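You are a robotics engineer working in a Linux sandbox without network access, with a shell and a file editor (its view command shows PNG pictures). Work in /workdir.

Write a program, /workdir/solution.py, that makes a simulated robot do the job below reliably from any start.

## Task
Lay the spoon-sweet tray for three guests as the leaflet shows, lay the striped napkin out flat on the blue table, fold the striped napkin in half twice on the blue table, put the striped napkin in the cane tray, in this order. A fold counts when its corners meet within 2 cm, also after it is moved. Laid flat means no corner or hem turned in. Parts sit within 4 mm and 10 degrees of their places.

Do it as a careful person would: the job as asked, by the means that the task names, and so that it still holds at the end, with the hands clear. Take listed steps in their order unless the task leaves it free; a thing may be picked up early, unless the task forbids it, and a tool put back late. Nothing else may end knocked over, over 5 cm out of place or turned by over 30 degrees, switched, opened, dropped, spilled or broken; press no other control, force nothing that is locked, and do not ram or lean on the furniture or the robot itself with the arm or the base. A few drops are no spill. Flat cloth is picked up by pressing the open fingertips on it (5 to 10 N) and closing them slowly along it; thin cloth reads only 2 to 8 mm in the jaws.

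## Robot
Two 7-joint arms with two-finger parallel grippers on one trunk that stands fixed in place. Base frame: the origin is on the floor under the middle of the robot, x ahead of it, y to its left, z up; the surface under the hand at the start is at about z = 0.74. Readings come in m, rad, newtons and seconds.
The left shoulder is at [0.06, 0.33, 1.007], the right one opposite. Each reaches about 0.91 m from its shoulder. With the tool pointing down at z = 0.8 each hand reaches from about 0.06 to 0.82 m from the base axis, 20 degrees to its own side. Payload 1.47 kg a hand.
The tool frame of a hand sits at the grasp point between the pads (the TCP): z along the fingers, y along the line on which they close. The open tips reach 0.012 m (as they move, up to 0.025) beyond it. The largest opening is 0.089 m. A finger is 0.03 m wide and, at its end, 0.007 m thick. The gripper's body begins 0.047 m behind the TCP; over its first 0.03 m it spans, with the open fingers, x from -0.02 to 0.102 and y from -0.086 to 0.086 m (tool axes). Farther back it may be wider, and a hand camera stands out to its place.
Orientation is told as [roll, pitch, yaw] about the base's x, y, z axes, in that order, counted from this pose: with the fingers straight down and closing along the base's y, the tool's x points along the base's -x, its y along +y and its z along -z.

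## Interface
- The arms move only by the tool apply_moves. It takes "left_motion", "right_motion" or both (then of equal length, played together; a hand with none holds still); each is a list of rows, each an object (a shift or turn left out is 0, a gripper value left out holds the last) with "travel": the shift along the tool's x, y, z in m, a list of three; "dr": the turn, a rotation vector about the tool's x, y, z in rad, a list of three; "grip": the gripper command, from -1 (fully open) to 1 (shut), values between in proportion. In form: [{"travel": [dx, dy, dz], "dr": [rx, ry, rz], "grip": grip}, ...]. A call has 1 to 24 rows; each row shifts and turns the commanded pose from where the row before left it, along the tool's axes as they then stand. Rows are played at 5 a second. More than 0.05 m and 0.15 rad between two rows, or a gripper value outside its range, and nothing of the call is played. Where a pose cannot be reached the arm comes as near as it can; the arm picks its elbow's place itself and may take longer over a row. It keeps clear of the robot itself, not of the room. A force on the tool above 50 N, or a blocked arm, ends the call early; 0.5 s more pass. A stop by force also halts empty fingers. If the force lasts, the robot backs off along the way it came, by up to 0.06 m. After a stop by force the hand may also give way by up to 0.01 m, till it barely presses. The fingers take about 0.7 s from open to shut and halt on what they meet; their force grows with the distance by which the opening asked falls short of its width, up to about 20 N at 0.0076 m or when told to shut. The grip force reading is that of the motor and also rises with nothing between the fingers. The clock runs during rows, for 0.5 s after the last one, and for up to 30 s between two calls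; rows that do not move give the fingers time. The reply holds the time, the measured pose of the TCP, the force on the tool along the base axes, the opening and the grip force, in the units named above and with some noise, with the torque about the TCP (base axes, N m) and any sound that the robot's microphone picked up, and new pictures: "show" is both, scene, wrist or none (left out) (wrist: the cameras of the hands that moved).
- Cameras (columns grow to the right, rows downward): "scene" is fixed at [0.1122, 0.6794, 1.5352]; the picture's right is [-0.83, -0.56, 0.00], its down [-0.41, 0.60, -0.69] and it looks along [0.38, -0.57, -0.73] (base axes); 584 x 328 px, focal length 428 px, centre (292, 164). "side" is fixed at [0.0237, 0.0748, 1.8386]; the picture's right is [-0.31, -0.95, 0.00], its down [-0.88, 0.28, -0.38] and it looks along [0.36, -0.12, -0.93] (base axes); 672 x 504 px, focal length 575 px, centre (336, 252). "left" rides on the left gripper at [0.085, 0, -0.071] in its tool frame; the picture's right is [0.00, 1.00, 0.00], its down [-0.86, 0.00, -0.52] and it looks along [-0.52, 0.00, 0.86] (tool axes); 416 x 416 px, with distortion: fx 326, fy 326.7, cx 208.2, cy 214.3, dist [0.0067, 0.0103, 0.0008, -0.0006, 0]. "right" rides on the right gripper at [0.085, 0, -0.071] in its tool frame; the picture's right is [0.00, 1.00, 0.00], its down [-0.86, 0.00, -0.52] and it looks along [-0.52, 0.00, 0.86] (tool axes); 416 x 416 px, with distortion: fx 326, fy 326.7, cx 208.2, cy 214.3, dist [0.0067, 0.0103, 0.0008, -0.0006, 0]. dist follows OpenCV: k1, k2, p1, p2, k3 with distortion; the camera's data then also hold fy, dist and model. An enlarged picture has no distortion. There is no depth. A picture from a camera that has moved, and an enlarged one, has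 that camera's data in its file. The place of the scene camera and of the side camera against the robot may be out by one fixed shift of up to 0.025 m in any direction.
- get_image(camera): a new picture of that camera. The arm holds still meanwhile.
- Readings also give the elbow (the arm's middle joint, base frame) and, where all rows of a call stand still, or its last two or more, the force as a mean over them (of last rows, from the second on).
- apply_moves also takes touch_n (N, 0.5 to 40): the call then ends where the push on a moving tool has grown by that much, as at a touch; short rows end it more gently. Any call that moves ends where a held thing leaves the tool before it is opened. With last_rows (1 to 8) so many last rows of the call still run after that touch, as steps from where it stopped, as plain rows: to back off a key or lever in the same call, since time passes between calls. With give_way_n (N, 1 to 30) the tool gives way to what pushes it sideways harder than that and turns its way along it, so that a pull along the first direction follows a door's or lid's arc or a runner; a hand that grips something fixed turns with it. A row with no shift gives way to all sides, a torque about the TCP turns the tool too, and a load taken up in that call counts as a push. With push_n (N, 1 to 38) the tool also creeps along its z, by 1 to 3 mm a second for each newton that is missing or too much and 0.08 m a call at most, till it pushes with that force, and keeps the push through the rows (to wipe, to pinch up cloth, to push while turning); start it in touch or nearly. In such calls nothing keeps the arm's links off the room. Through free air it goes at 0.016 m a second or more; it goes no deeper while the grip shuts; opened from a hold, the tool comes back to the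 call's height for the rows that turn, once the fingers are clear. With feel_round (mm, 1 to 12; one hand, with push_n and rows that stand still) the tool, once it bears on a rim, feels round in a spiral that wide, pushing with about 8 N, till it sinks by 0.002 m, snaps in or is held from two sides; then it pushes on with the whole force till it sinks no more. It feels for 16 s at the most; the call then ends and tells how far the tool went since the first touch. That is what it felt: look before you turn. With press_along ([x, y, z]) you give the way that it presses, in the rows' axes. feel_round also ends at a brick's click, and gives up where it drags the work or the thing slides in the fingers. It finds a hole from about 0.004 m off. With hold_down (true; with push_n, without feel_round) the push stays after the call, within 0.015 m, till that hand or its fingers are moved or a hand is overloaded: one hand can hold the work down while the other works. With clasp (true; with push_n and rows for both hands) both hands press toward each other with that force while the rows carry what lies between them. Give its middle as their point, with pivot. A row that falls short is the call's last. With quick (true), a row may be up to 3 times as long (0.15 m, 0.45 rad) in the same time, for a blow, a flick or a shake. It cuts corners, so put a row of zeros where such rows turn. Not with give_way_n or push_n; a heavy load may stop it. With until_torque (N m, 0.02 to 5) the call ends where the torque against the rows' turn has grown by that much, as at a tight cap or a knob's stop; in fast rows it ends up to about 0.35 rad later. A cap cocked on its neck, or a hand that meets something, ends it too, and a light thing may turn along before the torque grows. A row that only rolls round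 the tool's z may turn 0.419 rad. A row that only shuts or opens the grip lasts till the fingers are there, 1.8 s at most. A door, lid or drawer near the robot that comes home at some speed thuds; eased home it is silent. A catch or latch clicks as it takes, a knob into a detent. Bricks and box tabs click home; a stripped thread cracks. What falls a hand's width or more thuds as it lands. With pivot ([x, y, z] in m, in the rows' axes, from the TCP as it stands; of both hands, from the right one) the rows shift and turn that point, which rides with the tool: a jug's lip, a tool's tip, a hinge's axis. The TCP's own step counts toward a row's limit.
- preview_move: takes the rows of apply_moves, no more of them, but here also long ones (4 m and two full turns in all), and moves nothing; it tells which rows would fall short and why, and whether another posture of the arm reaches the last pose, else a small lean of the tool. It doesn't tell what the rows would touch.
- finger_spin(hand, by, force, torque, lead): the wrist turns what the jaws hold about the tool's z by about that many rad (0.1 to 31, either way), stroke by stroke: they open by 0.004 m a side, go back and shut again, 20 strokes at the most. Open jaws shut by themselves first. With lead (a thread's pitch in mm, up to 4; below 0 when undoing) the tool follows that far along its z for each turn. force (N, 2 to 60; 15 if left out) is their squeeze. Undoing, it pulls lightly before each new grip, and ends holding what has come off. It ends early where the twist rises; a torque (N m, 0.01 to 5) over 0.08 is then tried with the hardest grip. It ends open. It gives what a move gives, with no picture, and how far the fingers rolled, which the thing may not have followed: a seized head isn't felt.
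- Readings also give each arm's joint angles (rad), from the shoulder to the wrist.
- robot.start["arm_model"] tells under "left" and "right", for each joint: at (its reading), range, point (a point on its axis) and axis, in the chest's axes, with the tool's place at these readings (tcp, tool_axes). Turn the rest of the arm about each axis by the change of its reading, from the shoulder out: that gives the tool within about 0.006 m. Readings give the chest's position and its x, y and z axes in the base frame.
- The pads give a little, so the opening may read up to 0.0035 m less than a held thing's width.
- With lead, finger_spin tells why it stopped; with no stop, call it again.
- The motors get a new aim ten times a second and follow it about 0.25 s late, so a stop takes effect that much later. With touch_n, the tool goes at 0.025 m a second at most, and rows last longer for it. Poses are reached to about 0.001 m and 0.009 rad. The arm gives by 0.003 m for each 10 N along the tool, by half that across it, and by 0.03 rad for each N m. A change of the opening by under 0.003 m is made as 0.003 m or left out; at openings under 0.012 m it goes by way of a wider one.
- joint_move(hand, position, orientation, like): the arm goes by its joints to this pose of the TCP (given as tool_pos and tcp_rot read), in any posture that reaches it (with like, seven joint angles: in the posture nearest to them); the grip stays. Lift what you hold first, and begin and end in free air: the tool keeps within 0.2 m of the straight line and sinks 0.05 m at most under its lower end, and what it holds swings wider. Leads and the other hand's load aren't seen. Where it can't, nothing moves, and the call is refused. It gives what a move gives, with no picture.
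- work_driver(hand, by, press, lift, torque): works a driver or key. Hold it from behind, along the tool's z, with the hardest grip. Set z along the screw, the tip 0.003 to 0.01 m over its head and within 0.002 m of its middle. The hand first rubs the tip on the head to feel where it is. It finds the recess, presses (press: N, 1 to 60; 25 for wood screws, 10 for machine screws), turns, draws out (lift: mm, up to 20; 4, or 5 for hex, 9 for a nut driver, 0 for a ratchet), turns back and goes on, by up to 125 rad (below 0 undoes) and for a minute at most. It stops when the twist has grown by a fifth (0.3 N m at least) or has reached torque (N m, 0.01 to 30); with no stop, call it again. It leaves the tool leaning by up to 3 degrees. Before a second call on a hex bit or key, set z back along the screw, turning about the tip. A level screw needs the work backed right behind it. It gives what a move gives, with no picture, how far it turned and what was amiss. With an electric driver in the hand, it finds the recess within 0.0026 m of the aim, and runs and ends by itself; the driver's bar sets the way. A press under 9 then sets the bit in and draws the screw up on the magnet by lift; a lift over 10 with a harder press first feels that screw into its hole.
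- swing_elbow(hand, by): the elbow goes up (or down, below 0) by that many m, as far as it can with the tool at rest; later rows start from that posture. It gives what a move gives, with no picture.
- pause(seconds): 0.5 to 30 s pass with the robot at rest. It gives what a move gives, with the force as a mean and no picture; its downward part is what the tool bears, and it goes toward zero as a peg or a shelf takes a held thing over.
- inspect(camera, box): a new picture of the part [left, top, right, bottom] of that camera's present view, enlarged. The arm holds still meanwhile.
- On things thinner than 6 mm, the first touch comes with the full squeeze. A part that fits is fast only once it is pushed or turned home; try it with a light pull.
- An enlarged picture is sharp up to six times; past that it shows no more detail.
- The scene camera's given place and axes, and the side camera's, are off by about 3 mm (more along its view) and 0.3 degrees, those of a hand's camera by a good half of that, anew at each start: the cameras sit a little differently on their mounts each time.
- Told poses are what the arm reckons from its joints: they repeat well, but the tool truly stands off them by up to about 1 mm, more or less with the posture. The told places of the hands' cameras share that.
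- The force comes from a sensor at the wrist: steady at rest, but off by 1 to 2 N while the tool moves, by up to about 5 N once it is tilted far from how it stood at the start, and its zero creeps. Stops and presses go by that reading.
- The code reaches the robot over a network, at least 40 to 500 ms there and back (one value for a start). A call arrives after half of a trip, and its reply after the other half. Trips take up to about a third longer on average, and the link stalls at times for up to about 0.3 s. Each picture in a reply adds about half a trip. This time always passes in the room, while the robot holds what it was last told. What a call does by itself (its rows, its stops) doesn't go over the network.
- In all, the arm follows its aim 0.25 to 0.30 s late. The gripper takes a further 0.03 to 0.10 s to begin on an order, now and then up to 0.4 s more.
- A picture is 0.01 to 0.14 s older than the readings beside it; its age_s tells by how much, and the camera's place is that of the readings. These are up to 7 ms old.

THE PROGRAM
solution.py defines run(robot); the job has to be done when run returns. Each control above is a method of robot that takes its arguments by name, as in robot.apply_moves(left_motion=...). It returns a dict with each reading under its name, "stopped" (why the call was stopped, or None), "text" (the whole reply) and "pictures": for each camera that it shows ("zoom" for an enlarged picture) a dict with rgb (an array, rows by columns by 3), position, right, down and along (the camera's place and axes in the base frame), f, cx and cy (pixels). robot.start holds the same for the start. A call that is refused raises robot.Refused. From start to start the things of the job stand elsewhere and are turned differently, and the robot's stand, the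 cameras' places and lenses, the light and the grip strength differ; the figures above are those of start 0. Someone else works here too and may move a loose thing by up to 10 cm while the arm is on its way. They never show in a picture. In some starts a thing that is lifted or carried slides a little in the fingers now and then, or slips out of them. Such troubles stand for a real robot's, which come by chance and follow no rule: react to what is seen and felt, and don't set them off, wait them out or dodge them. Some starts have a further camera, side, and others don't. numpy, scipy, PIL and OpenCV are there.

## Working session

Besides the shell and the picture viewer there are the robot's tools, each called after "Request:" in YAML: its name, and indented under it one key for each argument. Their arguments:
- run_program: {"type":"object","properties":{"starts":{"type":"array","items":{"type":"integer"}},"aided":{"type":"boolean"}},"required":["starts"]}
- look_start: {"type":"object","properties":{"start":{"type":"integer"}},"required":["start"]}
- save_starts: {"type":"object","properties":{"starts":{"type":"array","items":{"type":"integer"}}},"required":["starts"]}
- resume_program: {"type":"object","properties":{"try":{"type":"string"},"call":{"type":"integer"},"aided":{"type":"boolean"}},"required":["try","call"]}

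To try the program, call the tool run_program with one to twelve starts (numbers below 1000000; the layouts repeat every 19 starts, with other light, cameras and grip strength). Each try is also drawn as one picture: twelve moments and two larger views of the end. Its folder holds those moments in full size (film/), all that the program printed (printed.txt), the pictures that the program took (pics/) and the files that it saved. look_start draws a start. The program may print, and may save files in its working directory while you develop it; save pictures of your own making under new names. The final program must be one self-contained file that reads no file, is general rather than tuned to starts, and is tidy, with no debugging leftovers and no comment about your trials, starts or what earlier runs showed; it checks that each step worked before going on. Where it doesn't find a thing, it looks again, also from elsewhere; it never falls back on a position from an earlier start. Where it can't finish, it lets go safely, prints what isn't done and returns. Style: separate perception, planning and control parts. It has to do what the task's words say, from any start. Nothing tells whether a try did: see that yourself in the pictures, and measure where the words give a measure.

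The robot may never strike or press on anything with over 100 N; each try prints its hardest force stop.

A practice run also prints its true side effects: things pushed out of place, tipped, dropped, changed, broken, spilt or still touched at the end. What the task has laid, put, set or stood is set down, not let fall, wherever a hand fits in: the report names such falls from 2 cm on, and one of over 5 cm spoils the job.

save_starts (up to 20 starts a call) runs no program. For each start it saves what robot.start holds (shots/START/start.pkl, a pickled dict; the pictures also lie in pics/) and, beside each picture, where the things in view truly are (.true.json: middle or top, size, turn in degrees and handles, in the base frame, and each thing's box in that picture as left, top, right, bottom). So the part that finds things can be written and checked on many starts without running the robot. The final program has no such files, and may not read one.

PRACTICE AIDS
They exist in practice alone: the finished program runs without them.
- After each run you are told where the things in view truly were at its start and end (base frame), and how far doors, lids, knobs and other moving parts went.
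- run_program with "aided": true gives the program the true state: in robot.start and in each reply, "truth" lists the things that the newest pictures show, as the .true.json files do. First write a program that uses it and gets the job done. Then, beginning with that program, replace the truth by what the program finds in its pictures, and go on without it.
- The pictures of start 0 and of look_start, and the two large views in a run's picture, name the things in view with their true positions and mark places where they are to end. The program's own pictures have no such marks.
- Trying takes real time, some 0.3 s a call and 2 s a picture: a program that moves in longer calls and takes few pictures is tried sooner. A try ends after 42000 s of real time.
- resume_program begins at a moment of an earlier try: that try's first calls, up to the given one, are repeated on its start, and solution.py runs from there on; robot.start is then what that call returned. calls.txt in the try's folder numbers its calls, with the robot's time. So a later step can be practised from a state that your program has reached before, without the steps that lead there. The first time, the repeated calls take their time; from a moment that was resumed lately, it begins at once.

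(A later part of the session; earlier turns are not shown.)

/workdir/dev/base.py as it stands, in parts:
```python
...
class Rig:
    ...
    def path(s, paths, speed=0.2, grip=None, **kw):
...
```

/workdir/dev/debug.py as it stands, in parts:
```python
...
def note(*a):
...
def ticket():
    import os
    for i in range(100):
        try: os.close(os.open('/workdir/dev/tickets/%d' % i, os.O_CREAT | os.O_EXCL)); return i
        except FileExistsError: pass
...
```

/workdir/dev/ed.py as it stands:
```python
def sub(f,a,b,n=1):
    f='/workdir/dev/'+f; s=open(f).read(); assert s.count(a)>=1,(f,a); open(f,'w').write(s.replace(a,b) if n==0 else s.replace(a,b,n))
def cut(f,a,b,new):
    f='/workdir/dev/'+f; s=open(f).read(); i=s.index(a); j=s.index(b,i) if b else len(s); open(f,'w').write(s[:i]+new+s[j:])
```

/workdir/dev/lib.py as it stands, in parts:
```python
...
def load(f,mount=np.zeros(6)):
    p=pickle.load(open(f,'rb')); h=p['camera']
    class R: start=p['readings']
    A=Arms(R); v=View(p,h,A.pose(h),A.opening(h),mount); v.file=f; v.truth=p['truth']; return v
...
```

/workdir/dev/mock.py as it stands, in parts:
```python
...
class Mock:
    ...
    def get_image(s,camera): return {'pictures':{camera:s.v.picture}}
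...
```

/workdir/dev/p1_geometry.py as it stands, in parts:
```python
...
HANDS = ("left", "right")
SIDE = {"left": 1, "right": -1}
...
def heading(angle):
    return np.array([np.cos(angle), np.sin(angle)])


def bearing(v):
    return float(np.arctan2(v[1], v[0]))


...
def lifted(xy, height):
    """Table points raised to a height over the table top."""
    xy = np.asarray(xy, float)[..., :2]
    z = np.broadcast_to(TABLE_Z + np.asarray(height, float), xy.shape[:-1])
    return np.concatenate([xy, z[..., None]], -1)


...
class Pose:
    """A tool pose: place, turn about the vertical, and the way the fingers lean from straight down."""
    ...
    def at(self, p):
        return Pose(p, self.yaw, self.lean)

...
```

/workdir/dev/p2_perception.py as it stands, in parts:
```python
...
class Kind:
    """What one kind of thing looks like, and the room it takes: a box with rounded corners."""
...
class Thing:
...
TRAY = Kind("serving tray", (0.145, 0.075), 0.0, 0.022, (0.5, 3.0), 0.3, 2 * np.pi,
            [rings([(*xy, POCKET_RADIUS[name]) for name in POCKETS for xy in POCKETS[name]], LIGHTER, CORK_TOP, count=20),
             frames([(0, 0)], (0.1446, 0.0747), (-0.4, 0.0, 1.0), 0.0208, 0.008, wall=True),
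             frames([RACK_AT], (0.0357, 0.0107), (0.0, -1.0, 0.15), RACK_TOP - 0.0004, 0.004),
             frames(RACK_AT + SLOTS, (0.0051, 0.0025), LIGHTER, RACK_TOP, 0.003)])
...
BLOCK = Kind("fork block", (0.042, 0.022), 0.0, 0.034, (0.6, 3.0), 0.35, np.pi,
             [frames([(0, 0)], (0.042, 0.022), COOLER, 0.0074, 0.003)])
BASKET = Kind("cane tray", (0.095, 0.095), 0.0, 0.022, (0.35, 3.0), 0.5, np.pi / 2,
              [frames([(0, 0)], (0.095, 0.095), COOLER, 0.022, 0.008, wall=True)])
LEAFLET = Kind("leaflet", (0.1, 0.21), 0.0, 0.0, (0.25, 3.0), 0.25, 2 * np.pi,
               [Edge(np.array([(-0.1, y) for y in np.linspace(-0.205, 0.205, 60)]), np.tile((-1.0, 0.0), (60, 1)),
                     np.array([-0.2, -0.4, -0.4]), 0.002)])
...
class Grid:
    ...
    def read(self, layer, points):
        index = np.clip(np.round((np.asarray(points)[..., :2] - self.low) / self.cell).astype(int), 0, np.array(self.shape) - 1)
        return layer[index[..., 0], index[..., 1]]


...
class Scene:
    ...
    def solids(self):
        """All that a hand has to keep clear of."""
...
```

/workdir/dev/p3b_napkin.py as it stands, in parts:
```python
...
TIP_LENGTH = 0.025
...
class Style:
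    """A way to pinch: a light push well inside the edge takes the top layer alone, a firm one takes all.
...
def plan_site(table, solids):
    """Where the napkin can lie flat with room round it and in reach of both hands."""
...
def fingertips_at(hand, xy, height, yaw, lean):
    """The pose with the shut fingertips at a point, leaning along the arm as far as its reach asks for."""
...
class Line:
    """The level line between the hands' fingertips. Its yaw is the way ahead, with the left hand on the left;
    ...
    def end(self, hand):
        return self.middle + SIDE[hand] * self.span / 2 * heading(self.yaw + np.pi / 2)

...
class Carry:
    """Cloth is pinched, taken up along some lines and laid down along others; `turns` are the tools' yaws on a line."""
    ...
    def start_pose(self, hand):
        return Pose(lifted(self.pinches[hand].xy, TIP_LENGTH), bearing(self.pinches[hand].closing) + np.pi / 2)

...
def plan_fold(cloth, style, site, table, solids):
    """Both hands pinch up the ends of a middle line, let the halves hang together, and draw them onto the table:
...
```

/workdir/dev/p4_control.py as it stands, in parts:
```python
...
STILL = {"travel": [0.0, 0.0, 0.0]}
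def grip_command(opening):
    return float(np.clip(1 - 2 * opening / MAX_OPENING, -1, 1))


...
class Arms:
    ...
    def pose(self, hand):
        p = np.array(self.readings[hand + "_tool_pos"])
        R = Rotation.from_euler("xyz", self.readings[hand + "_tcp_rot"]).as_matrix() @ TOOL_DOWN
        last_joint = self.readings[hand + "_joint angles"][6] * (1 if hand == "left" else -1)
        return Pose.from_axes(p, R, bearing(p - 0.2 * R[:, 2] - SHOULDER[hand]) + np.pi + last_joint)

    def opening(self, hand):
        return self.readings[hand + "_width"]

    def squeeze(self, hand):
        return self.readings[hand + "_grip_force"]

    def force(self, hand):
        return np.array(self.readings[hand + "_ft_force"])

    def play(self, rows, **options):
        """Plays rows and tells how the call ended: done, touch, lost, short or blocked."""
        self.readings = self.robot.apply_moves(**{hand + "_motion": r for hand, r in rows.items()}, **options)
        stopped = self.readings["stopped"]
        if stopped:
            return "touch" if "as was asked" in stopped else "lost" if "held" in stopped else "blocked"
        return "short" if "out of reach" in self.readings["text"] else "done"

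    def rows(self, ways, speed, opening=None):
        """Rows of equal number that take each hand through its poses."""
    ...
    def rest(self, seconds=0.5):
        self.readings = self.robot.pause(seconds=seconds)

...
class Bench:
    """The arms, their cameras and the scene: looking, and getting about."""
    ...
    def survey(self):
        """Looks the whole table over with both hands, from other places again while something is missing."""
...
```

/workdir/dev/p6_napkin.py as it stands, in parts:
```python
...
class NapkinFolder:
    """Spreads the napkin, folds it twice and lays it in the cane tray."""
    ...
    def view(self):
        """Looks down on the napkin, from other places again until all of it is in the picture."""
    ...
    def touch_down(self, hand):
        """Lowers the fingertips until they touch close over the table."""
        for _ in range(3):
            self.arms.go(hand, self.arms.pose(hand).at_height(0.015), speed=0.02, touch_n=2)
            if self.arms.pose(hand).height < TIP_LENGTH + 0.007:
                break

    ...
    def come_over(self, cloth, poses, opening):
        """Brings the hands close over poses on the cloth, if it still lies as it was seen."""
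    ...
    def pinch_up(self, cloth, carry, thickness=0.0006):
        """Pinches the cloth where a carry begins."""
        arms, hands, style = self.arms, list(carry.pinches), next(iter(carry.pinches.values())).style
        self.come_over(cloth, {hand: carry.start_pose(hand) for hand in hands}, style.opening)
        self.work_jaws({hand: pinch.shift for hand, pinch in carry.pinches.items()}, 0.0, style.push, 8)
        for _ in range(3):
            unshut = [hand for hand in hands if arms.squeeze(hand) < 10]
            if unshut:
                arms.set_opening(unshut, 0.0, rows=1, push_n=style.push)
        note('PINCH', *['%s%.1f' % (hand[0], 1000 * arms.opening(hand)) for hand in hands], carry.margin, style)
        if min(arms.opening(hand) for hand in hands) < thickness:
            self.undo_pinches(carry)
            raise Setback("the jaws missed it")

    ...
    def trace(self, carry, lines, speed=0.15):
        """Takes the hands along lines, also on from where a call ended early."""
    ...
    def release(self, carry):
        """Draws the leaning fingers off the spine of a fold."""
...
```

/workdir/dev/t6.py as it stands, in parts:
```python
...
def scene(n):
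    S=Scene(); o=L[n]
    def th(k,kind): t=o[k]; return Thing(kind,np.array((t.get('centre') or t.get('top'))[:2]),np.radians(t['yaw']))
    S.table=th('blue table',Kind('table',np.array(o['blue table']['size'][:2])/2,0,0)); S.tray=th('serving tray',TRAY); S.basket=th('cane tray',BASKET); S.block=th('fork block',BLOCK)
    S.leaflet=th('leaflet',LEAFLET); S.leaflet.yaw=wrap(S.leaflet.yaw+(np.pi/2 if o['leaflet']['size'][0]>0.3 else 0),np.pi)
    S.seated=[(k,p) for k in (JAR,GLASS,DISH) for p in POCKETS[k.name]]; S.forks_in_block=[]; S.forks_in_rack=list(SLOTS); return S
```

```bash
cd /workdir; export OMP_NUM_THREADS=1; python3 dev/t28.py '034*' 2; cat dev/xf.py | head -40
```

```text
195 ('0.04', '12') l2.0 r3.2
    0 s128  -65 -139    |  -66 -137    |  -59  138    |  -62  137    |
    P       -60 -123   0|  -60 -119  -1|  -58  123  -1|  -62  124   0| 
    H       -61  -11 126|  -57  -19 122|  -57    6 124|  -58    6 127| E25
  std       -61 -125   7|  -57 -123   4|  -57 -111   7|  -51 -124   6| E15
    H       -63  -11 126|  -58  -16 122|  -57    3 123|  -58    1 127| E19
 long       -62 -125   7|  -58 -123   4|  -56 -114   6|  -50 -125   6| E13
    R E13 #408
195 ('0.036', '12') l4.0 r2.4
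    0 s125  -70 -139    |  -53 -130    |  -44  136    |  -59  135    |
    P       -67 -122   0|  -53 -123   0|  -44  128  -2|  -58  122  -8| 
    H       -63   -7 126|  -10   -6 133|  -24   48 133|  -54   12 125| E67
  std       -65 -121   8|   -3 -153   1|  -19 -129   8|  -57 -118   8| E70
    H       -66  -17 123|   -3   -2 132|  -20   51 128|  -57    4 124| E83
 long       -65 -123   8|   11 -160   8|  -16 -127   7|  -63 -118   8| E85
    R E85 #544
196 ('0.04', '12') l2.3 r2.3
    0 s128   64 -136    |   61 -144    |   71  134    |   65  132    |
    P        68 -116  -5|   66 -124  -3|   71  121  -2|   65  122   0| 
    H        67  -17 117|   65  -12 125|   71   24 118|   61   18 124| E41
 long        73 -111  -2|   76 -116  -2|   80 -105   7|   70 -113   1| E15
    H        68  -13 117|   67   -7 125|   70   19 118|   62   10 125| E32
 edge        73 -112  -2|   75 -117  -2|   77 -107   7|   69 -115   2| E14
    R E13 #453
198 ('0.036', '18') l1.9 r1.6
    0 s128   70 -137    |   59 -147    |   63  130    |   61  125    |
    P        69 -117  -4|   62 -128   0|   60  121  -3|   57  119   0| 
    H        63    6 121|   38   -9 140|   60    6 119|  -67   64 135| E143
 long        64 -120   7|   35 -131 -12|   62 -113   7|  -71 -104   8| E136
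    H        65   -5 121|   39   13 130|   61   -0 122|  -71   65 135| E153
  std        67 -118   7|   38 -122  -2|   66 -113   7|  -71  -96   7| E140
    R E141 #432
198 ('0.044', '12') l3.2 r2.4
    0 s128   68 -140    |   57 -141    |   58  116    |   67  133    |
    P        72 -118  -2|   63 -119  -2|   63   98 -16|   73  114  -5| 
    H        71  -16 115|   63   -7 116|   52   40  92|   64   32 113| E63
 edge        68 -118   2|   62 -119   2|   69 -110   7|   66 -118   4| E12
    H        69  -18 121|   60  -11 121|   61   25 114|   69   -4 122| E44
 long        69 -122   2|   63 -119   3|   54  -99   9|   69 -120   6| E28
    R E28 #638
199 ('0.04', '18') l1.5 r8.4
    0 s125  -54 -118    |  -69 -141    |  -61  140    |  -59  135    |
    P       -49  -99 -28|  -64 -124   0|  -63  125  -7|  -61  125   0| 
    H       -48  -31 110|  -59  -17 128|  -61   26 121|  -54   11 128| E59
 long       -46 -102 -23|  -65 -125   2|  -65 -113   8|  -54 -125   3| E39
    H       -48  -26 110|  -60  -12 127|  -62   25 120|  -57   15 127| E53
  std       -44 -103 -24|  -64 -126   1|  -63 -115   8|  -55 -124   3| E40
    R E39 #1069
199 ('0.04', '12') l1.5 r3.2
    0 s125  -67 -137    |  -60 -134    |  -47  135    |  -57  135    |
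    P       -64 -122  -4|  -59 -120  -2|  -49  122  -2|  -58  121  -0| 
    H       -62   -9 124|  -55   -7 120|  -52   17 123|  -56   15 120| E28
 long       -59 -123 -17|  -59 -110 -13|  -53 -120   7|  -62 -110   6| E27
    H       -62   -2 124|  -54   -0 120|  -55   23 122|  -56   23 119| E26
  std       -59 -124 -16|  -59 -110 -12|  -55 -122   8|  -62 -109   6| E26
    R E26 #1206
200 ('0.036', '18') l3.3 r2.2
    0 s127  -70 -141    |  -70 -135    |  -61  140    |  -61  125    |
    P       -68 -122   0|  -68 -119   0|  -64  126  -3|  -64  111  -1| 
    H       -69  -12 122|  -63    2 127|  -62   15 127|  -60   14 118| E28
  std       -70 -123   5|  -69 -123   6|  -71 -118   6|  -71 -106   6| E17
    H       -67  -14 124|  -57    2 133|  -63   13 128|  -62   13 117| E28
 long       -69 -122   4|  -65 -129   7|  -71 -117   6|  -73 -101   4| E29
    R E31 #686
202 ('0.04', '12') l3.1 r3.1
    0 s128  -65 -137    |  -65 -138    |  -68  132    |  -65  136    |
    P       -67 -118  -1|  -68 -118   0|  -70  117  -5|  -67  123   0| 
    H       -73   -2 116|  -67   -1 126|  -74   19 119|  -68   15 127| E23
 long       -73 -118   2|  -72 -123   5|  -77 -109   8|  -70 -125   6| E18
    H       -75   -2 116|  -67    1 128|  -75   21 119|  -70   18 128| E24
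 edge       -73 -116   2|  -72 -122   5|  -76 -113   8|  -70 -123   6| E12
    R E12 #421
202 ('0.044', '12') l2.7 r1.7
    0 s124   62 -144    |   62 -132    |   68  133    |   46  118    |
    P        66 -121   0|   66 -109  -1|   63  115 -21|   46  108   0| 
    H        75   -1 123|   82  -11 101|   71   38 114|   55    1 122| E52
  std        75 -122   7|   80 -104   4|   75 -105   7|   64 -118   6| E22
    H        74    0 124|   82   -6 100|   75   25 118|   57    3 122| E37
 long        75 -122   7|   81 -103   4|   73 -107   8|   64 -116   7| E21
    R E20 #606
204 ('0.04', '18') l2.0 r2.0
    0 s122  -57 -135    |  -53 -144    |  -63  131    |  -62  130    |
    P       -60 -116  -5|  -59 -125  -0|  -56  116  -4|  -56  119  -0| 
    H       -63  -23 117|  -41  -26 132|  -58    4 121|   38   58 132| E130
 long       -66 -119   3|  -40 -150   3|  -58 -116   7|   47 -130   7| E114
    H       -62  -25 118|  -39  -18 132|  -58    1 122|   89  -14 132| E152
  std       -65 -120   3|  -34 -154   3|  -60 -112   7|   75 -164   7| E147
    R E147 #415
206 ('0.04', '18') l1.9 r1.9
    0 s119  -61 -138    |  -56 -146    |  -58  137    |  -62  122    |
    P       -64 -116  -3|  -60 -127  -1|  -54  125 -11|  -57  120  -0| 
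    H       -60  -11 121|   41  -32 174|  -61   -0 124|   39   49 132| E118
 long       -64 -118   7|   43 -173   5|  -78 -102   7|   46 -122   7| E140
    H       -61  -13 121|   45   37 138|  -60    9 124|   54   83 130| E151
 edge       -56 -118   7|   68 -107   6|  -47 -118   7|   28  -31  -7| E124
    R E128 #456

def restore(robot, name):
    import os, pickle
    B = Bench(robot); B.arms.rest(); f = '/workdir/dev/state_%s.pk' % name
    if os.path.exists(f):
        for k, v in pickle.load(open(f, 'rb')).items():
            kind = {'table': None, 'tray': TRAY, 'block': BLOCK, 'basket': BASKET, 'leaflet': LEAFLET}[k]
            setattr(B.scene, k, Thing(kind or Kind('table', v[2], 0, 0), v[0], v[1]))
    else:
        B.survey(); pickle.dump({k: (t.xy, t.yaw, t.kind.half) for k in ('table', 'tray', 'block', 'basket', 'leaflet') for t in [getattr(B.scene, k)]}, open(f, 'wb'))
    return B

def run(robot):
    V = ticket(); robot.tag = 'cloth'; OPT.update(watch=True)
    B = restore(robot, '157'); N = NapkinFolder(B); S = B.scene; A = B.arms; S.napkin = np.array([0.39, -0.15])
    cloth = N.view(); box = cloth.box(); far = wrap(box.yaw, np.pi / 2); note('VARIANT', V, box.xy, far, S.basket.xy, S.basket.yaw)
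    kind, yaw, opening = VS[V]; yaw += far; ahead = heading(yaw); options = []
    for k in range(-2, 3):
        to = yaw + wrap(S.basket.yaw - yaw, np.pi / 2) + k * np.pi / 2
        if kind == 'centre':
            pinch = Pinch(box.xy, ahead, opening, np.zeros(2)); first = Line(box.xy, yaw, 0.0)
            up, down = [replace(first, height=0.1)], [Line(S.basket.xy, to, 0.0, h) for h in (0.1, 0.012)]
        else:
            edge = box.xy + 0.0675 * ahead; out = 0.003 if kind == 'plow' else -0.006
            pinch = Pinch(edge + (out - opening / 2) * ahead, -ahead, opening, -ahead * opening / 2)
            first = Line(pinch.xy + pinch.shift, yaw, 0.0); length = 0.135 + out - opening
            up = [replace(first, height=0.05), replace(first, height=0.13)]
            down = drape(Line(S.basket.xy + (length - 0.0675) * heading(to), to, 0.0, 0.01), 1, length + 0.005, 0.02)
            down.insert(0, replace(down[0], height=0.13))
        c = plan_carry({'right': pinch}, first, up, down, [s for s in S.solids() if s is not S.basket]); options.append((min(c.margin, 0.01) - 0.001 * abs(k), c))
    carry = max(options, key=lambda o: o[0])[1]; note('CARRY', carry.down[-1], carry.margin)
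    N.pinch_up(cloth, carry, 8)
    N.trace(carry, carry.up, 0.1); look(robot, A)
    N.trace(carry, carry.down, 0.1); look(robot, A)
    N.smooth_out(carry)
    B.travel('right', overview_pose('right', S.basket.xy, 0.3), MAX_OPENING); B.look('right'); note('SNAP end', robot.n)

def look(robot, A):
    m = A.pose('right').p - [0, 0, 0.05]; p = dict(position=np.array([0.1122, 0.6794, 1.5352]), right=np.array([-0.83, -0.56, 0]), down=np.array([-0.41, 0.6, -0.69]), along=np.array([0.38, -0.57, -0.73]))
    d = m - p['position']; u = 292 + 428 * (d @ p['right']) / (d @ p['along']); v = 164 + 428 * (d @ p['down']) / (d @ p['along'])
```

```bash
cd /workdir; cat dev/build.py; cat > dev/xr.py <<'EOF'
import os, pickle
NAME = '221'; SPOT = None
VS = [(0.06, 10), (0.075, 10), (0.04, 12), (0.06, 16), (0.075, 6), (0.05, 10)]
def restore(robot, name):
    B = Bench(robot); B.arms.rest(); f = '/workdir/dev/state_%s.pk' % name
    if os.path.exists(f):
        st = pickle.load(open(f, 'rb')); B.scene.napkin = st.pop('napkin')
        for k, v in st.items():
            kind = {'table': None, 'tray': TRAY, 'block': BLOCK, 'basket': BASKET, 'leaflet': LEAFLET}[k]
            setattr(B.scene, k, Thing(kind or Kind('table', v[2], 0, 0), v[0], v[1]))
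    else:
        B.survey(); pickle.dump(dict({k: (t.xy, t.yaw, t.kind.half) for k in ('table', 'tray', 'block', 'basket', 'leaflet') for t in [getattr(B.scene, k)]}, napkin=B.scene.napkin), open(f, 'wb'))
    return B
def _truth(self, tag):
    r = self.arms.robot; A = self.arms
    tips = np.array([A.pose(h).p + TIP_LENGTH * A.pose(h).R[:, 2] for h in HANDS])
    r.get_image(camera='right')
    t = [t for t in r.truth or [] if t['name'] == 'striped napkin']
    note('STAGE', tag, r.n, str(dict(tips=np.round(tips, 4).tolist(), C=t[0]['own_corners'] if t else None, w=[A.opening(h) for h in HANDS])))
def run(robot):
    V = ticket(); robot.tag = 'cloth'
    B = restore(robot, NAME); F = NapkinFolder(B); S = B.scene
    F.site = plan_site(S.table, [s for s in S.solids() if s is not S.basket]); note('TRAY DONE')
    cloth = F.view(); style = Style(*VS[V]); folds = 1
    carry = plan_fold(cloth, style, F.site, S.table, S.solids())
    note('FOLD', carry.up[0], carry.down[-1], carry.margin)
    F.pinch_up(cloth, carry); _truth(F, 'P')
    F.trace(carry, carry.up, 0.12); _truth(F, 'H'); F.trace(carry, carry.down, 0.12); _truth(F, 'L')
    F.release(carry); F.view()
EOF
python3 - <<'EOF'
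import sys; sys.path.insert(0,'/workdir/dev')
from ed import *
sub('p6_napkin.py',"0.0, style.push, 8)","0.0, style.push, round(style.opening / 0.005))")
sub('p6_napkin.py',"wipe=8","wipe=5")
EOF
rm -f dev/tickets/*; python3 dev/build.py dev/xr.py; grep -n "^163\|^ *163" runs/036_start221/calls.txt | head; ls runs/036_start221 | head -5; ls -d /workdir/*/ 
```

```text
import sys,glob,re
args=sys.argv[1:]
src=''.join(open(f).read() for f in sorted(glob.glob('/workdir/dev/p[0-9]*.py'),key=lambda f:f.replace('_','0')))
if 'final' in args:
    src=re.sub(r'(?m)^\s*note\(.*\)\n','',src)
else:
    for a in args: src+='\n'+open(a).read()
    src+=open('/workdir/dev/debug.py').read()
open('/workdir/solution.py','w').write(src)
compile(src,'solution.py','exec')
163:163 386.4 s get_image
c006.pkl
c008.pkl
c010.pkl
c012.pkl
c014.pkl
/workdir/dev/
/workdir/pics/
/workdir/runs/
/workdir/shots/
/workdir/start0/
/workdir/v/
```

Request:
resume_program:
  try: "036_start221"
  call: 163
  aided: true

```text
start 221: the program ran to its end; ended at 505 s after 52 calls; force stops 0; side effects: none; picture: runs/037_start221/film.png
truly, at the start (base frame, m): serving tray middle [0.576, 0.188, 0.761], turned -91.0 degrees; guest glass middle [0.485, 0.5, 0.778], turned 63.0 degrees; sweet dish middle [0.655, 0.618, 0.756], turned 164.0 degrees; sweet fork middle [0.331, 0.151, 0.8], turned -97.0 degrees; guest glass middle [0.347, 0.513, 0.778], turned -124.0 degrees; sweet dish middle [0.445, 0.378, 0.756], turned -93.0 degrees; sweet fork middle [0.328, 0.127, 0.8], turned -97.0 degrees; guest glass middle [0.449, 0.246, 0.778], turned 61.0 degrees; sweet dish middle [0.355, 0.366, 0.756], turned 163.0 degrees; sweet fork middle [0.33, 0.103, 0.8], turned -97.0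 degrees; fig sweet jar middle [0.441, 0.144, 0.774], turned -108.0 degrees; striped napkin middle [0.508, -0.041, 0.756], its own corners [[0.399, 0.0, 0.741], [0.44, -0.036, 0.741], [0.592, -0.049, 0.741], [0.527, 0.047, 0.769]], 33% lying open; blue table top [0.655, 0.1, 0.74], turned 90.0 degrees; cane tray top [0.416, -0.315, 0.745], turned 100.0 degrees; fork block middle [0.331, 0.127, 0.757], turned -97.0 degrees; cane tray middle [0.416, -0.315, 0.751], turned -80.0 degrees
truly, at the end (base frame, m): serving tray middle [0.576, 0.188, 0.761], turned -91.0 degrees; guest glass middle [0.485, 0.5, 0.778], turned 63.0 degrees; sweet dish middle [0.655, 0.618, 0.756], turned 164.0 degrees; sweet fork middle [0.331, 0.151, 0.8], turned -97.0 degrees; guest glass middle [0.347, 0.513, 0.778], turned -124.0 degrees; sweet dish middle [0.445, 0.378, 0.756], turned -93.0 degrees; sweet fork middle [0.328, 0.127, 0.8], turned -97.0 degrees; guest glass middle [0.449, 0.246, 0.778], turned 61.0 degrees; sweet dish middle [0.355, 0.366, 0.756], turned 163.0 degrees; sweet fork middle [0.33, 0.103, 0.8], turned -97.0 degrees; fig sweet jar middle [0.441, 0.144, 0.774], turned -108.0 degrees; striped napkin middle [0.454, -0.111, 0.744], its own corners [[0.398, -0.188, 0.743], [0.407, -0.178, 0.741], [0.378, -0.163, 0.741], [0.4, -0.183, 0.741]], 27% lying open; blue table top [0.655, 0.1, 0.74], turned 90.0 degrees; cane tray top [0.43, -0.493, 0.745], turned 100.0 degrees; fork block middle [0.331, 0.127, 0.757], turned -97.0 degrees
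```

```bash
cd /workdir; python3 dev/t28.py '037*' 2; tail -32 runs/037_start221/log.txt | cut -c1-230; cat dev/raw.py
```

```text
221 ('0.06', '10') l9.0 r2.9
    0 s126  -73 -138    |  -67 -136    |  -64  133    |  -64  134    |
    P       -75 -109  -3|  -70 -107   0|  -69  104  -4|  -65  114  -1| 
    H       -75    1 107|  -68    0 109|  -66   25 104|  -51   38 115| E45
    L       -69 -109   9|  -67 -106   9|  -62  -98   9|  -43 -126   9| E34
    R E33 #52
  #29 t443/686 travel<view R P(0.4486 -0.1159 h0.3600 y3.65 l0.30,0.16) F[0.2,0.0,1.4] w0.0883 g0
  #30 pic right look<view [[0.332,-0.2,0.744],[0.599,-0.157,0.744],[0.6,-0.157,0.742],[0.333,-0.194,0.741]] 0.51
SNAP view 30 share 0.52 box [141 278] d 5 T 0.51 [270, 2, 270, 7, 271, 269] z [4 4 2 1]
FOLD Line(0.457 -0.109 y0.13 s0.130 h0.100) Line(0.498 -0.103 y0.13 s0.127 h0.008) 0.0126
  #31 t449/691 travel<come_over<pinch_up R P(0.4653 -0.1731 h0.1296 y1.70 l-0.00,0.00) F[0.3,-0.3,-0.2] w0.0605 g0
  #32 t455/695 travel<come_over<pinch_up L P(0.4489 -0.0443 h0.1316 y4.84 l0.00,-0.00) F[-0.2,0.2,0.9] w0.0602 g0
  #33 pic right look<come_over<pinch_up [[0.332,-0.2,0.744],[0.599,-0.157,0.744],[0.6,-0.157,0.742],[0.333,-0.194,0.741]] 0.51
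  #34 t457/698 come_over<pinch_up L P(0.4489 -0.0456 h0.0430 y4.84 l0.00,-0.00) F[0.0,0.4,0.5] w0.0602 g0 R P(0.4654 -0.1739 h0.0426 y1.70 l0.00,0.00) F[0.2,-0.4,-0.2] w0.0605 g0
  #35 t459/703 touch_down<work_jaws<pinch_up L P(0.4498 -0.0458 h0.0227 y4.84 l0.00,-0.00) F[-0.3,0.5,1.2] w0.0602 g1 touch
  #36 t461/711 touch_down<work_jaws<pinch_up R P(0.4660 -0.1734 h0.0230 y1.70 l0.00,0.00) F[0.2,-0.7,1.4] w0.0605 g1 touch
  #37 t471/783 work_jaws<pinch_up L P(0.4511 -0.0477 h0.0264 y4.84 l0.01,-0.01) F[-0.3,0.4,10.2] w0.0090 g8 R P(0.4670 -0.1730 h0.0264 y1.70 l0.01,0.01) F[-0.9,-1.0,9.7] w0.0029 g28
  #38 t472/790 set_opening<pinch_up L P(0.4511 -0.0477 h0.0264 y4.84 l0.01,-0.01) F[-0.3,0.4,10.1] w0.0090 g9
  #39 t473/796 set_opening<pinch_up L P(0.4511 -0.0477 h0.0264 y4.84 l0.01,-0.01) F[-0.3,0.3,10.2] w0.0090 g9
  #40 t474/804 set_opening<pinch_up L P(0.4511 -0.0477 h0.0264 y4.84 l0.01,-0.01) F[-0.4,0.3,10.1] w0.0090 g9
PINCH l9.0 r2.9 0.0126 Style(opening=0.06, push=10, cover=1.0, inset=0.0, turn=0.0)
  #41 pic right _truth [[0.361,-0.198,0.744],[0.571,-0.166,0.745],[0.581,-0.16,0.742],[0.362,-0.193,0.741]] 0.41
STAGE P 41 {'tips': [[0.4513, -0.048, 0.7414], [0.4672, -0.1727, 0.7414]], 'C': [[0.361, -0.198, 0.744], [0.571, -0.166, 0.745], [0.581, -0.16, 0.742], [0.362, -0.193, 0.741]], 'w': [0.009, 0.0029]}
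  #42 t477/824 trace L P(0.3277 -0.0577 h0.1413 y4.84 l-0.01,0.01) F[0.3,-1.6,0.8] w0.0026 g28 R P(0.3434 -0.1877 h0.1413 y1.70 l-0.00,-0.00) F[-0.1,1.8,0.1] w0.0029 g28
  #43 pic right _truth [[0.345,-0.197,0.749],[0.368,-0.185,0.752],[0.379,-0.169,0.741],[0.344,-0.19,0.747]] 0.09
STAGE H 43 {'tips': [[0.3275, -0.0574, 0.8563], [0.3433, -0.1878, 0.8563]], 'C': [[0.345, -0.197, 0.749], [0.368, -0.185, 0.752], [0.379, -0.169, 0.741], [0.344, -0.19, 0.747]], 'w': [0.0026, 0.0029]}
  #44 t480/843 trace L P(0.5019 -0.0403 h0.0334 y4.83 l-0.50,-0.07) F[-1.3,0.2,6.6] w0.0026 g27 R P(0.5182 -0.1644 h0.0309 y1.70 l-0.50,-0.07) F[0.4,-1.8,0.3] w0.0029 g27
  #45 pic right _truth [[0.399,-0.187,0.741],[0.409,-0.178,0.741],[0.379,-0.163,0.741],[0.402,-0.184,0.741]] 0.25
STAGE L 45 {'tips': [[0.49, -0.0419, 0.7515], [0.5063, -0.166, 0.749]], 'C': [[0.399, -0.187, 0.741], [0.409, -0.178, 0.741], [0.379, -0.163, 0.741], [0.402, -0.184, 0.741]], 'w': [0.0026, 0.0029]}
  #46 t487/876 set_opening<release L P(0.5020 -0.0408 h0.0343 y4.83 l-0.50,-0.07) F[-0.1,0.4,0.4] w0.0147 g0 R P(0.5176 -0.1644 h0.0300 y1.70 l-0.50,-0.07) F[0.3,-2.0,-1.0] w0.0144 g0
  #47 t489/880 release L P(0.5251 -0.0351 h0.1337 y4.84 l-0.50,-0.07) F[-0.1,0.2,0.2] w0.0147 g0 R P(0.5419 -0.1615 h0.1334 y1.70 l-0.50,-0.07) F[0.1,-2.0,-1.4] w0.0144 g0
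  #48 t490/881 set_opening<release L P(0.5252 -0.0353 h0.1341 y4.84 l-0.50,-0.07) F[0.0,0.2,0.5] w0.0397 g0 R P(0.5421 -0.1614 h0.1338 y1.70 l-0.50,-0.07) F[-0.2,-1.8,-1.0] w0.0403 g0
  #49 t495/884 travel<park<take_turn L P(0.2496 0.6191 h0.3610 y4.10 l0.00,0.00) F[0.2,0.0,0.5] w0.0397 g0
  #50 t499/887 unwind<park<take_turn L P(0.2496 0.6180 h0.3616 y4.10 l0.00,0.00) F[-0.2,0.2,0.8] w0.0397 g0
UNWIND left [-0.234, -0.545, -0.545, 2.072, -0.271, 1.55, 0.255]
  #51 t505/891 travel<view R P(0.4388 -0.1148 h0.3631 y3.66 l0.30,0.17) F[0.1,0.0,1.5] w0.0883 g0
  #52 pic right look<view [[0.398,-0.188,0.743],[0.407,-0.178,0.741],[0.378,-0.163,0.741],[0.4,-0.183,0.741]] 0.27
SNAP view 52 share 0.28 box [147 154] d 20 T 0.27 [14, 33, 30, 6, 32, 9] z [3 1 1 1]
# raw.py cols size 'run*:nameregex' ... : raw SNAP pictures
import sys,re,glob,pickle,cv2,numpy as np
cols,size=int(sys.argv[1]),int(sys.argv[2]); T=[]
for a in sys.argv[3:]:
    pat,names=a.split(':')
    for d in sorted(glob.glob(f'/workdir/runs/{pat}')):
        L=[('',n) for n in names.split(',')] if names[0].isdigit() else [l.split()[1:3] for l in open(d+'/log.txt') if l.startswith('SNAP') and re.fullmatch(names,l.split()[1])]
        for nm,n in L:
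            o=cv2.resize(pickle.load(open(f'{d}/c{int(n):03d}.pkl','rb'))['rgb'],(size,size),interpolation=cv2.INTER_AREA); cv2.putText(o,d.split('/')[-1][:12]+' '+nm+' #'+n,(3,13),0,0.42,(255,255,0),1); T.append(o)
while len(T)%cols: T.append(T[0]*0)
cv2.imwrite('/workdir/v/a.png',np.vstack([np.hstack(T[i:i+cols]) for i in range(0,len(T),cols)])[...,::-1])
```

```bash
cd /workdir; python3 dev/raw.py 4 416 '037*:41,43,45,52'
```

```text
(no output)
```

View /workdir/v/a.png

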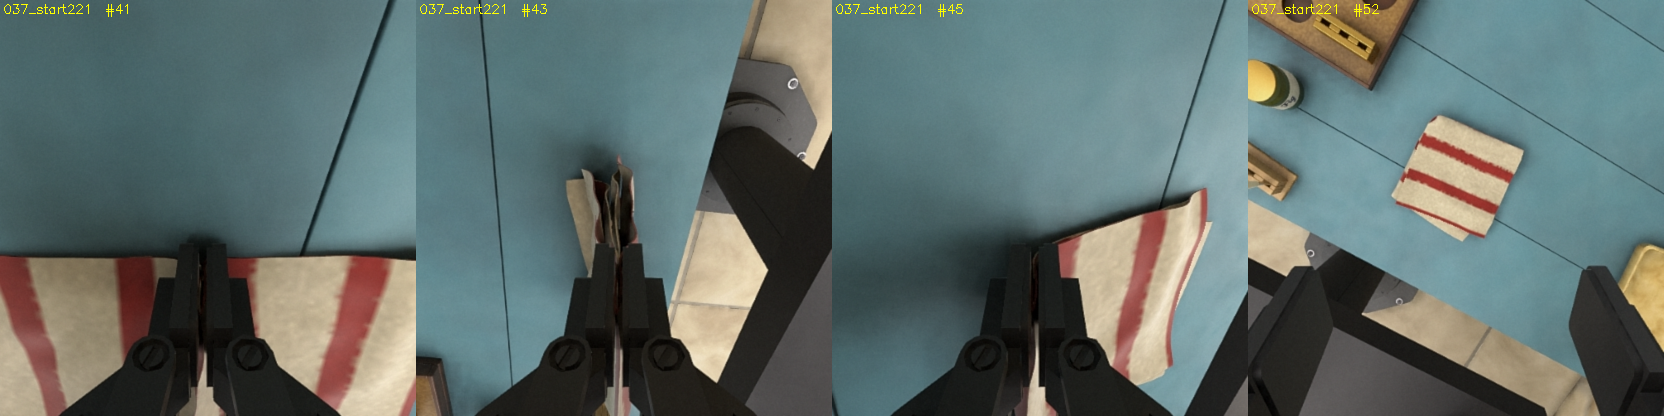

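```bash
cd /workdir; python3 - <<'EOF'
s=open('dev/xr.py').read()
s=s[:s.index('def run(robot)')]
s=s.replace("VS = [(0.06, 10), (0.075, 10), (0.04, 12), (0.06, 16), (0.075, 6), (0.05, 10)]","VS = [(0.06, 10, 0.018, 0.004, 0.04), (0.044, 10, 0.018, 0.004, 0.04), (0.06, 10, 0.019, 0.019, 0.1), (0.075, 10, 0.018, 0.004, 0.04), (0.05, 6, 0.018, 0.004, 0.04), (0.05, 16, 0.018, 0.004, 0.04)]")
s+='''
SPLAY = [0.0]
def _pose(self, hand, turn):
    return fingertips_at(hand, self.end(hand), self.height, self.yaw + turn, self.tilt * heading(self.yaw) - SIDE[hand] * SPLAY[0] * heading(self.yaw + np.pi / 2))
Line.pose = _pose
def _start(self, hand):
    p = self.pinches[hand]; pose = Pose([0, 0, 0], bearing(p.closing) + np.pi / 2, -SIDE[hand] * SPLAY[0] * heading(self.up[0].yaw + np.pi / 2))
    return pose.at(lifted(p.xy, 0) - TIP_LENGTH * pose.R[:, 2])
Carry.start_pose = _start
def run(robot):
    V = ticket(); robot.tag = 'cloth'
    B = restore(robot, NAME); F = NapkinFolder(B); S = B.scene; A = B.arms
    F.site = plan_site(S.table, [s for s in S.solids() if s is not S.basket]); note('TRAY DONE')
    cloth = F.view(); w, push, d_open, d_spine, splay = VS[V]; style = Style(w, push); note('VARIANT', VS[V])
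    C = np.array([t for t in robot.truth if t['name'] == 'striped napkin'][0]['own_corners'])[:, :2].mean(0)
    carry = plan_fold(cloth, style, F.site, S.table, S.solids()); SPLAY[0] = splay
    first = carry.up[0]; side = heading(first.yaw + np.pi / 2); op = np.sign((C - first.middle) @ side)
    first = replace(first, middle=first.middle - op * side * (d_open - d_spine) / 2, span=first.span + 0.008 - d_open - d_spine)
    carry.pinches = {h: replace(p, xy=first.end(h)) for h, p in carry.pinches.items()}
    L = carry.down[0].height - 0.014; top = L + 0.028
    carry.down = [replace(l, span=first.span - 0.002) for l in carry.down]; carry.down[0].height = top
    carry.up = [replace(first, height=top), replace(carry.down[0], height=top)]
    note('FOLD', carry.up[0], carry.down[-1], carry.margin)
    F.come_over(None, {hand: carry.start_pose(hand) for hand in HANDS}, w)
    for hand in HANDS: F.touch_down(hand)
    ramp = list(np.linspace(w, 0.014, int((w - 0.014) / 0.006) + 1)[1:]) + [0.0]
    A.play({hand: [STILL] * 3 + [dict(STILL, grip=grip_command(o)) for o in ramp] for hand in HANDS}, push_n=push)
    unshut = [hand for hand in HANDS if A.squeeze(hand) < 15]
    if unshut: A.play({hand: [dict(STILL, grip=1.0)] * 2 for hand in unshut}, push_n=2)
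    note('PINCH', *['%s%.1f' % (hand[0], 1000 * A.opening(hand)) for hand in HANDS], carry.margin, style)
    _truth(F, 'P')
    F.trace(carry, carry.up, 0.12); _truth(F, 'H'); F.trace(carry, carry.down, 0.12); _truth(F, 'L')
    F.release(carry); F.view()
'''
open('dev/xr.py','w').write(s)
EOF
rm -f dev/tickets/*; python3 dev/build.py dev/xr.py
```

```text
(no output)
```

Request:
resume_program:
  try: "036_start221"
  call: 163
  aided: true

```text
start 221: the program ran to its end; ended at 439 s after 21 calls; force stops 0; side effects: none; picture: runs/038_start221/film.png
truly, at the start (base frame, m): serving tray middle [0.576, 0.188, 0.761], turned -91.0 degrees; guest glass middle [0.485, 0.5, 0.778], turned 63.0 degrees; sweet dish middle [0.655, 0.618, 0.756], turned 164.0 degrees; sweet fork middle [0.331, 0.151, 0.8], turned -97.0 degrees; guest glass middle [0.347, 0.513, 0.778], turned -124.0 degrees; sweet dish middle [0.445, 0.378, 0.756], turned -93.0 degrees; sweet fork middle [0.328, 0.127, 0.8], turned -97.0 degrees; guest glass middle [0.449, 0.246, 0.778], turned 61.0 degrees; sweet dish middle [0.355, 0.366, 0.756], turned 163.0 degrees; sweet fork middle [0.33, 0.103, 0.8], turned -97.0 degrees; fig sweet jar middle [0.441, 0.144, 0.774], turned -108.0 degrees; striped napkin middle [0.508, -0.041, 0.756], its own corners [[0.399, 0.0, 0.741], [0.44, -0.036, 0.741], [0.592, -0.049, 0.741], [0.527, 0.047, 0.769]], 33% lying open; blue table top [0.655, 0.1, 0.74], turned 90.0 degrees; cane tray top [0.416, -0.315, 0.745], turned 100.0 degrees; fork block middle [0.331, 0.127, 0.757], turned -97.0 degrees; cane tray middle [0.416, -0.315, 0.751], turned -80.0 degrees
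truly, at the end (base frame, m): serving tray middle [0.576, 0.188, 0.761], turned -91.0 degrees; guest glass middle [0.485, 0.5, 0.778], turned 63.0 degrees; sweet dish middle [0.655, 0.618, 0.756], turned 164.0 degrees; sweet fork middle [0.331, 0.151, 0.8], turned -97.0 degrees; guest glass middle [0.347, 0.513, 0.778], turned -124.0 degrees; sweet dish middle [0.445, 0.378, 0.756], turned -93.0 degrees; sweet fork middle [0.328, 0.127, 0.8], turned -97.0 degrees; guest glass middle [0.449, 0.246, 0.778], turned 61.0 degrees; sweet dish middle [0.355, 0.366, 0.756], turned 163.0 degrees; sweet fork middle [0.33, 0.103, 0.8], turned -97.0 degrees; fig sweet jar middle [0.441, 0.144, 0.774], turned -108.0 degrees; striped napkin middle [0.456, -0.12, 0.745], its own corners [[0.408, -0.203, 0.743], [0.418, -0.19, 0.741], [0.381, -0.17, 0.741], [0.402, -0.195, 0.741]], 27% lying open; blue table top [0.655, 0.1, 0.74], turned 90.0 degrees; cane tray top [0.43, -0.493, 0.745], turned 100.0 degrees; fork block middle [0.331, 0.127, 0.757], turned -97.0 degrees
```

```bash
cd /workdir; python3 dev/t28.py '038*' 2; grep -A14 "^FOLD" runs/038_start221/log.txt | grep -v "pic\|STAGE" | cut -c1-250
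```

```text
221 ('0.06', '10') l4.8 r2.9
    0 s113  -82 -137    |  -76 -135    |  -71  134    |  -72  135    |
    P       -83 -108  -3|  -77 -109   1|  -72  105  -3|  -61  124  -1| 
    H       -78   -5 106|  -68   -5 112|  -66   23 101|  -41   24 123| E50
    L       -84 -105   6|  -75 -110   8|  -72  -93   8|  -47 -126   8| E43
    R E43 #21
FOLD Line(0.457 -0.102 y0.13 s0.116 h0.135) Line(0.498 -0.103 y0.13 s0.114 h0.008) 0.0127
  #4 t396/9 travel<come_over R P(0.4630 -0.1613 h0.1302 y1.70 l-0.00,0.04) F[0.2,-0.2,-0.1] w0.0605 g0
  #5 t401/12 travel<come_over L P(0.4503 -0.0428 h0.1286 y4.84 l0.00,-0.04) F[-0.1,0.5,0.5] w0.0602 g0
  #6 t402/13 come_over L P(0.4498 -0.0440 h0.0426 y4.84 l0.00,-0.04) F[-0.4,0.2,0.6] w0.0602 g0 R P(0.4629 -0.1605 h0.0415 y1.70 l-0.00,0.04) F[0.2,-0.3,0.1] w0.0605 g0
  #7 t404/18 touch_down L P(0.4497 -0.0443 h0.0223 y4.84 l0.00,-0.04) F[-0.3,0.6,2.4] w0.0602 g0 touch
  #8 t406/24 touch_down R P(0.4635 -0.1606 h0.0234 y1.70 l-0.00,0.04) F[0.2,-0.3,1.2] w0.0605 g0 touch
  #9 t415/78  L P(0.4510 -0.0465 h0.0261 y4.84 l0.01,-0.04) F[-0.7,-0.6,7.9] w0.0048 g5 R P(0.4645 -0.1594 h0.0269 y1.69 l-0.00,0.03) F[-2.3,0.0,9.8] w0.0029 g28
  #10 t416/84  L P(0.4504 -0.0452 h0.0262 y4.84 l0.01,-0.04) F[0.1,-0.5,3.8] w0.0048 g5
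PINCH l4.8 r2.9 0.0127 Style(opening=0.06, push=10, cover=1.0, inset=0.0, turn=0.0)
  #12 t420/109 trace L P(0.3257 -0.0585 h0.1579 y4.83 l0.17,-0.28) F[0.8,-2.2,0.2] w0.0048 g5 R P(0.3427 -0.1820 h0.1547 y1.70 l-0.01,0.05) F[-0.2,2.8,0.5] w0.0029 g28
  #14 t423/132 trace L P(0.5007 -0.0442 h0.0289 y4.84 l-0.49,-0.10) F[-0.3,0.2,1.1] w0.0048 g5 R P(0.5193 -0.1596 h0.0335 y1.69 l-0.50,-0.03) F[0.2,-2.4,5.3] w0.0029 g28
```

```bash
cd /workdir; python3 - <<'EOF'
s=open('dev/xr.py').read()
s=s.replace("VS = [(0.06, 10, 0.018, 0.004, 0.04),","VS = [(0.06, 10, 0.018, 0.004, 0.04), (0.06, 10, 0.018, 0.004, 0.04),")
s=s.replace("""    for hand in HANDS: F.touch_down(hand)
""","""    zero = {h: _wrench(A, h) for h in HANDS}
    for hand in HANDS: F.touch_down(hand)
    for k in range(3):
        A.play({hand: [STILL] * 5 for hand in HANDS}, push_n=push); rows = {}
        for h in HANDS:
            t = _wrench(A, h) - zero[h]; note('WRENCH', h, t, A.pose(h).lean)
            rows[h] = [dict(STILL, dr=[float(0.04 * t[3]), 0.0, 0.0])]
        if k < 2: A.play(rows, push_n=push)
""")
s=s.replace("def run(robot)","""def _wrench(A, h):
    R = A.pose(h).R; f, t = A.force(h), np.array(A.readings[h + '_ft_torque']); t = t - np.cross(0.021 * R[:, 2], f)
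    return np.concatenate([f @ R, t @ R])
def run(robot)""")
s=s.replace("def _pose(self, hand, turn):\n    return fingertips_at(hand, self.end(hand), self.height, self.yaw + turn, self.tilt * heading(self.yaw) - SIDE[hand] * SPLAY[0] * heading(self.yaw + np.pi / 2))",
"def _pose(self, hand, turn):\n    p = Pose([0, 0, 0], self.yaw + turn, self.tilt * heading(self.yaw) - SIDE[hand] * SPLAY[0] * heading(self.yaw + np.pi / 2))\n    return p.at(lifted(self.end(hand), self.height) - TIP_LENGTH * p.R[:, 2])")
open('dev/xr.py','w').write(s)
EOF
rm -f dev/tickets/*; python3 dev/build.py dev/xr.py
```

```text
(no output)
```

Request:
resume_program:
  try: "036_start221"
  call: 163
  aided: true

```text
start 221: the program ran to its end; ended at 445 s after 26 calls; force stops 0; side effects: none; picture: runs/039_start221/film.png
truly, at the start (base frame, m): serving tray middle [0.576, 0.188, 0.761], turned -91.0 degrees; guest glass middle [0.485, 0.5, 0.778], turned 63.0 degrees; sweet dish middle [0.655, 0.618, 0.756], turned 164.0 degrees; sweet fork middle [0.331, 0.151, 0.8], turned -97.0 degrees; guest glass middle [0.347, 0.513, 0.778], turned -124.0 degrees; sweet dish middle [0.445, 0.378, 0.756], turned -93.0 degrees; sweet fork middle [0.328, 0.127, 0.8], turned -97.0 degrees; guest glass middle [0.449, 0.246, 0.778], turned 61.0 degrees; sweet dish middle [0.355, 0.366, 0.756], turned 163.0 degrees; sweet fork middle [0.33, 0.103, 0.8], turned -97.0 degrees; fig sweet jar middle [0.441, 0.144, 0.774], turned -108.0 degrees; striped napkin middle [0.508, -0.041, 0.756], its own corners [[0.399, 0.0, 0.741], [0.44, -0.036, 0.741], [0.592, -0.049, 0.741], [0.527, 0.047, 0.769]], 33% lying open; blue table top [0.655, 0.1, 0.74], turned 90.0 degrees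; cane tray top [0.416, -0.315, 0.745], turned 100.0 degrees; fork block middle [0.331, 0.127, 0.757], turned -97.0 degrees; cane tray middle [0.416, -0.315, 0.751], turned -80.0 degrees
truly, at the end (base frame, m): serving tray middle [0.576, 0.188, 0.761], turned -91.0 degrees; guest glass middle [0.485, 0.5, 0.778], turned 63.0 degrees; sweet dish middle [0.655, 0.618, 0.756], turned 164.0 degrees; sweet fork middle [0.331, 0.151, 0.8], turned -97.0 degrees; guest glass middle [0.347, 0.513, 0.778], turned -124.0 degrees; sweet dish middle [0.445, 0.378, 0.756], turned -93.0 degrees; sweet fork middle [0.328, 0.127, 0.8], turned -97.0 degrees; guest glass middle [0.449, 0.246, 0.778], turned 61.0 degrees; sweet dish middle [0.355, 0.366, 0.756], turned 163.0 degrees; sweet fork middle [0.33, 0.103, 0.8], turned -97.0 degrees; fig sweet jar middle [0.441, 0.144, 0.774], turned -108.0 degrees; striped napkin middle [0.454, -0.118, 0.744], its own corners [[0.4, -0.197, 0.743], [0.411, -0.185, 0.741], [0.378, -0.166, 0.741], [0.396, -0.188, 0.741]], 28% lying open; blue table top [0.655, 0.1, 0.74], turned 90.0 degrees; cane tray top [0.43, -0.493, 0.745], turned 100.0 degrees; fork block middle [0.331, 0.127, 0.757], turned -97.0 degrees
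```

```bash
cd /workdir; python3 dev/t28.py '039*' 2; grep -A24 "^FOLD" runs/039_start221/log.txt | grep -v "pic\|STAGE" | tail -n +7 | cut -c1-250
```

```text
221 ('0.06', '10') l2.6 r2.9
    0 s113  -83 -135    |  -77 -134    |  -69  135    |  -69  136    |
    P       -83 -106  -3|  -74 -109   1|  -71  106  -3|  -61  122  -0| 
    H       -86   -5 104|  -73   -5 107|  -74   20 101|  -53   29 125| E51
    L       -82 -107   6|  -73 -110   8|  -71  -96   8|  -49 -126   8| E39
    R E38 #26
  #9 t407/32  L P(0.4504 -0.0450 h0.0221 y4.84 l0.01,-0.04) F[-1.4,2.3,9.5] w0.0605 g2 R P(0.4651 -0.1605 h0.0228 y1.70 l-0.00,0.03) F[-1.1,-1.1,9.5] w0.0611 g2
WRENCH left [ 1.7408 -0.7276 -8.7826  0.1607 -0.0642  0.0229] [ 0.0064 -0.0415]
WRENCH right [ 0.2043  1.2812 -9.5116 -0.1284  0.1062  0.0157] [-0.0046  0.0347]
  #10 t408/34  L P(0.4504 -0.0450 h0.0221 y4.84 l0.01,-0.04) F[-1.6,2.3,9.5] w0.0605 g2 R P(0.4652 -0.1605 h0.0228 y1.70 l-0.00,0.03) F[-1.4,-1.1,9.7] w0.0611 g2
  #11 t410/40  L P(0.4504 -0.0450 h0.0221 y4.84 l0.01,-0.04) F[-1.2,2.2,9.4] w0.0605 g3 R P(0.4654 -0.1605 h0.0228 y1.70 l-0.01,0.04) F[-0.8,-0.9,10.0] w0.0611 g2
WRENCH left [ 1.6202 -0.5422 -8.6773  0.1672 -0.0815  0.0227] [ 0.0064 -0.0415]
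WRENCH right [  0.0096   0.9861 -10.0039  -0.1164   0.1232   0.0054] [-0.0077  0.0363]
  #12 t411/43  L P(0.4510 -0.0455 h0.0222 y4.84 l0.00,-0.04) F[-0.7,2.5,10.0] w0.0608 g2 R P(0.4656 -0.1604 h0.0228 y1.70 l-0.01,0.03) F[-0.6,-0.7,8.8] w0.0611 g2
  #13 t412/49  L P(0.4509 -0.0456 h0.0222 y4.84 l0.00,-0.04) F[-0.3,1.4,9.4] w0.0605 g2 R P(0.4658 -0.1599 h0.0228 y1.70 l-0.01,0.03) F[-1.5,-0.8,9.9] w0.0611 g3
WRENCH left [ 0.7309  0.2003 -8.6356  0.0114 -0.0748 -0.0096] [ 0.0012 -0.0402]
WRENCH right [-0.1363  1.7067 -9.8873  0.028   0.143   0.0109] [-0.0112  0.0318]
  #14 t421/102  L P(0.4514 -0.0457 h0.0259 y4.84 l0.00,-0.04) F[-0.7,1.6,11.1] w0.0026 g28 R P(0.4656 -0.1597 h0.0270 y1.70 l-0.01,0.04) F[-1.1,-1.3,9.6] w0.0048 g4
  #15 t423/112  R P(0.4640 -0.1606 h0.0271 y1.70 l-0.01,0.04) F[-0.2,-0.3,2.7] w0.0029 g28
PINCH l2.6 r2.9 0.0123 Style(opening=0.06, push=10, cover=1.0, inset=0.0, turn=0.0)
  #17 t426/133 trace L P(0.3281 -0.0650 h0.1556 y4.84 l-0.01,-0.04) F[-0.2,0.2,0.6] w0.0026 g28 R P(0.3435 -0.1812 h0.1591 y1.70 l-0.01,0.04) F[-0.1,-0.6,-0.1] w0.0029 g28
```

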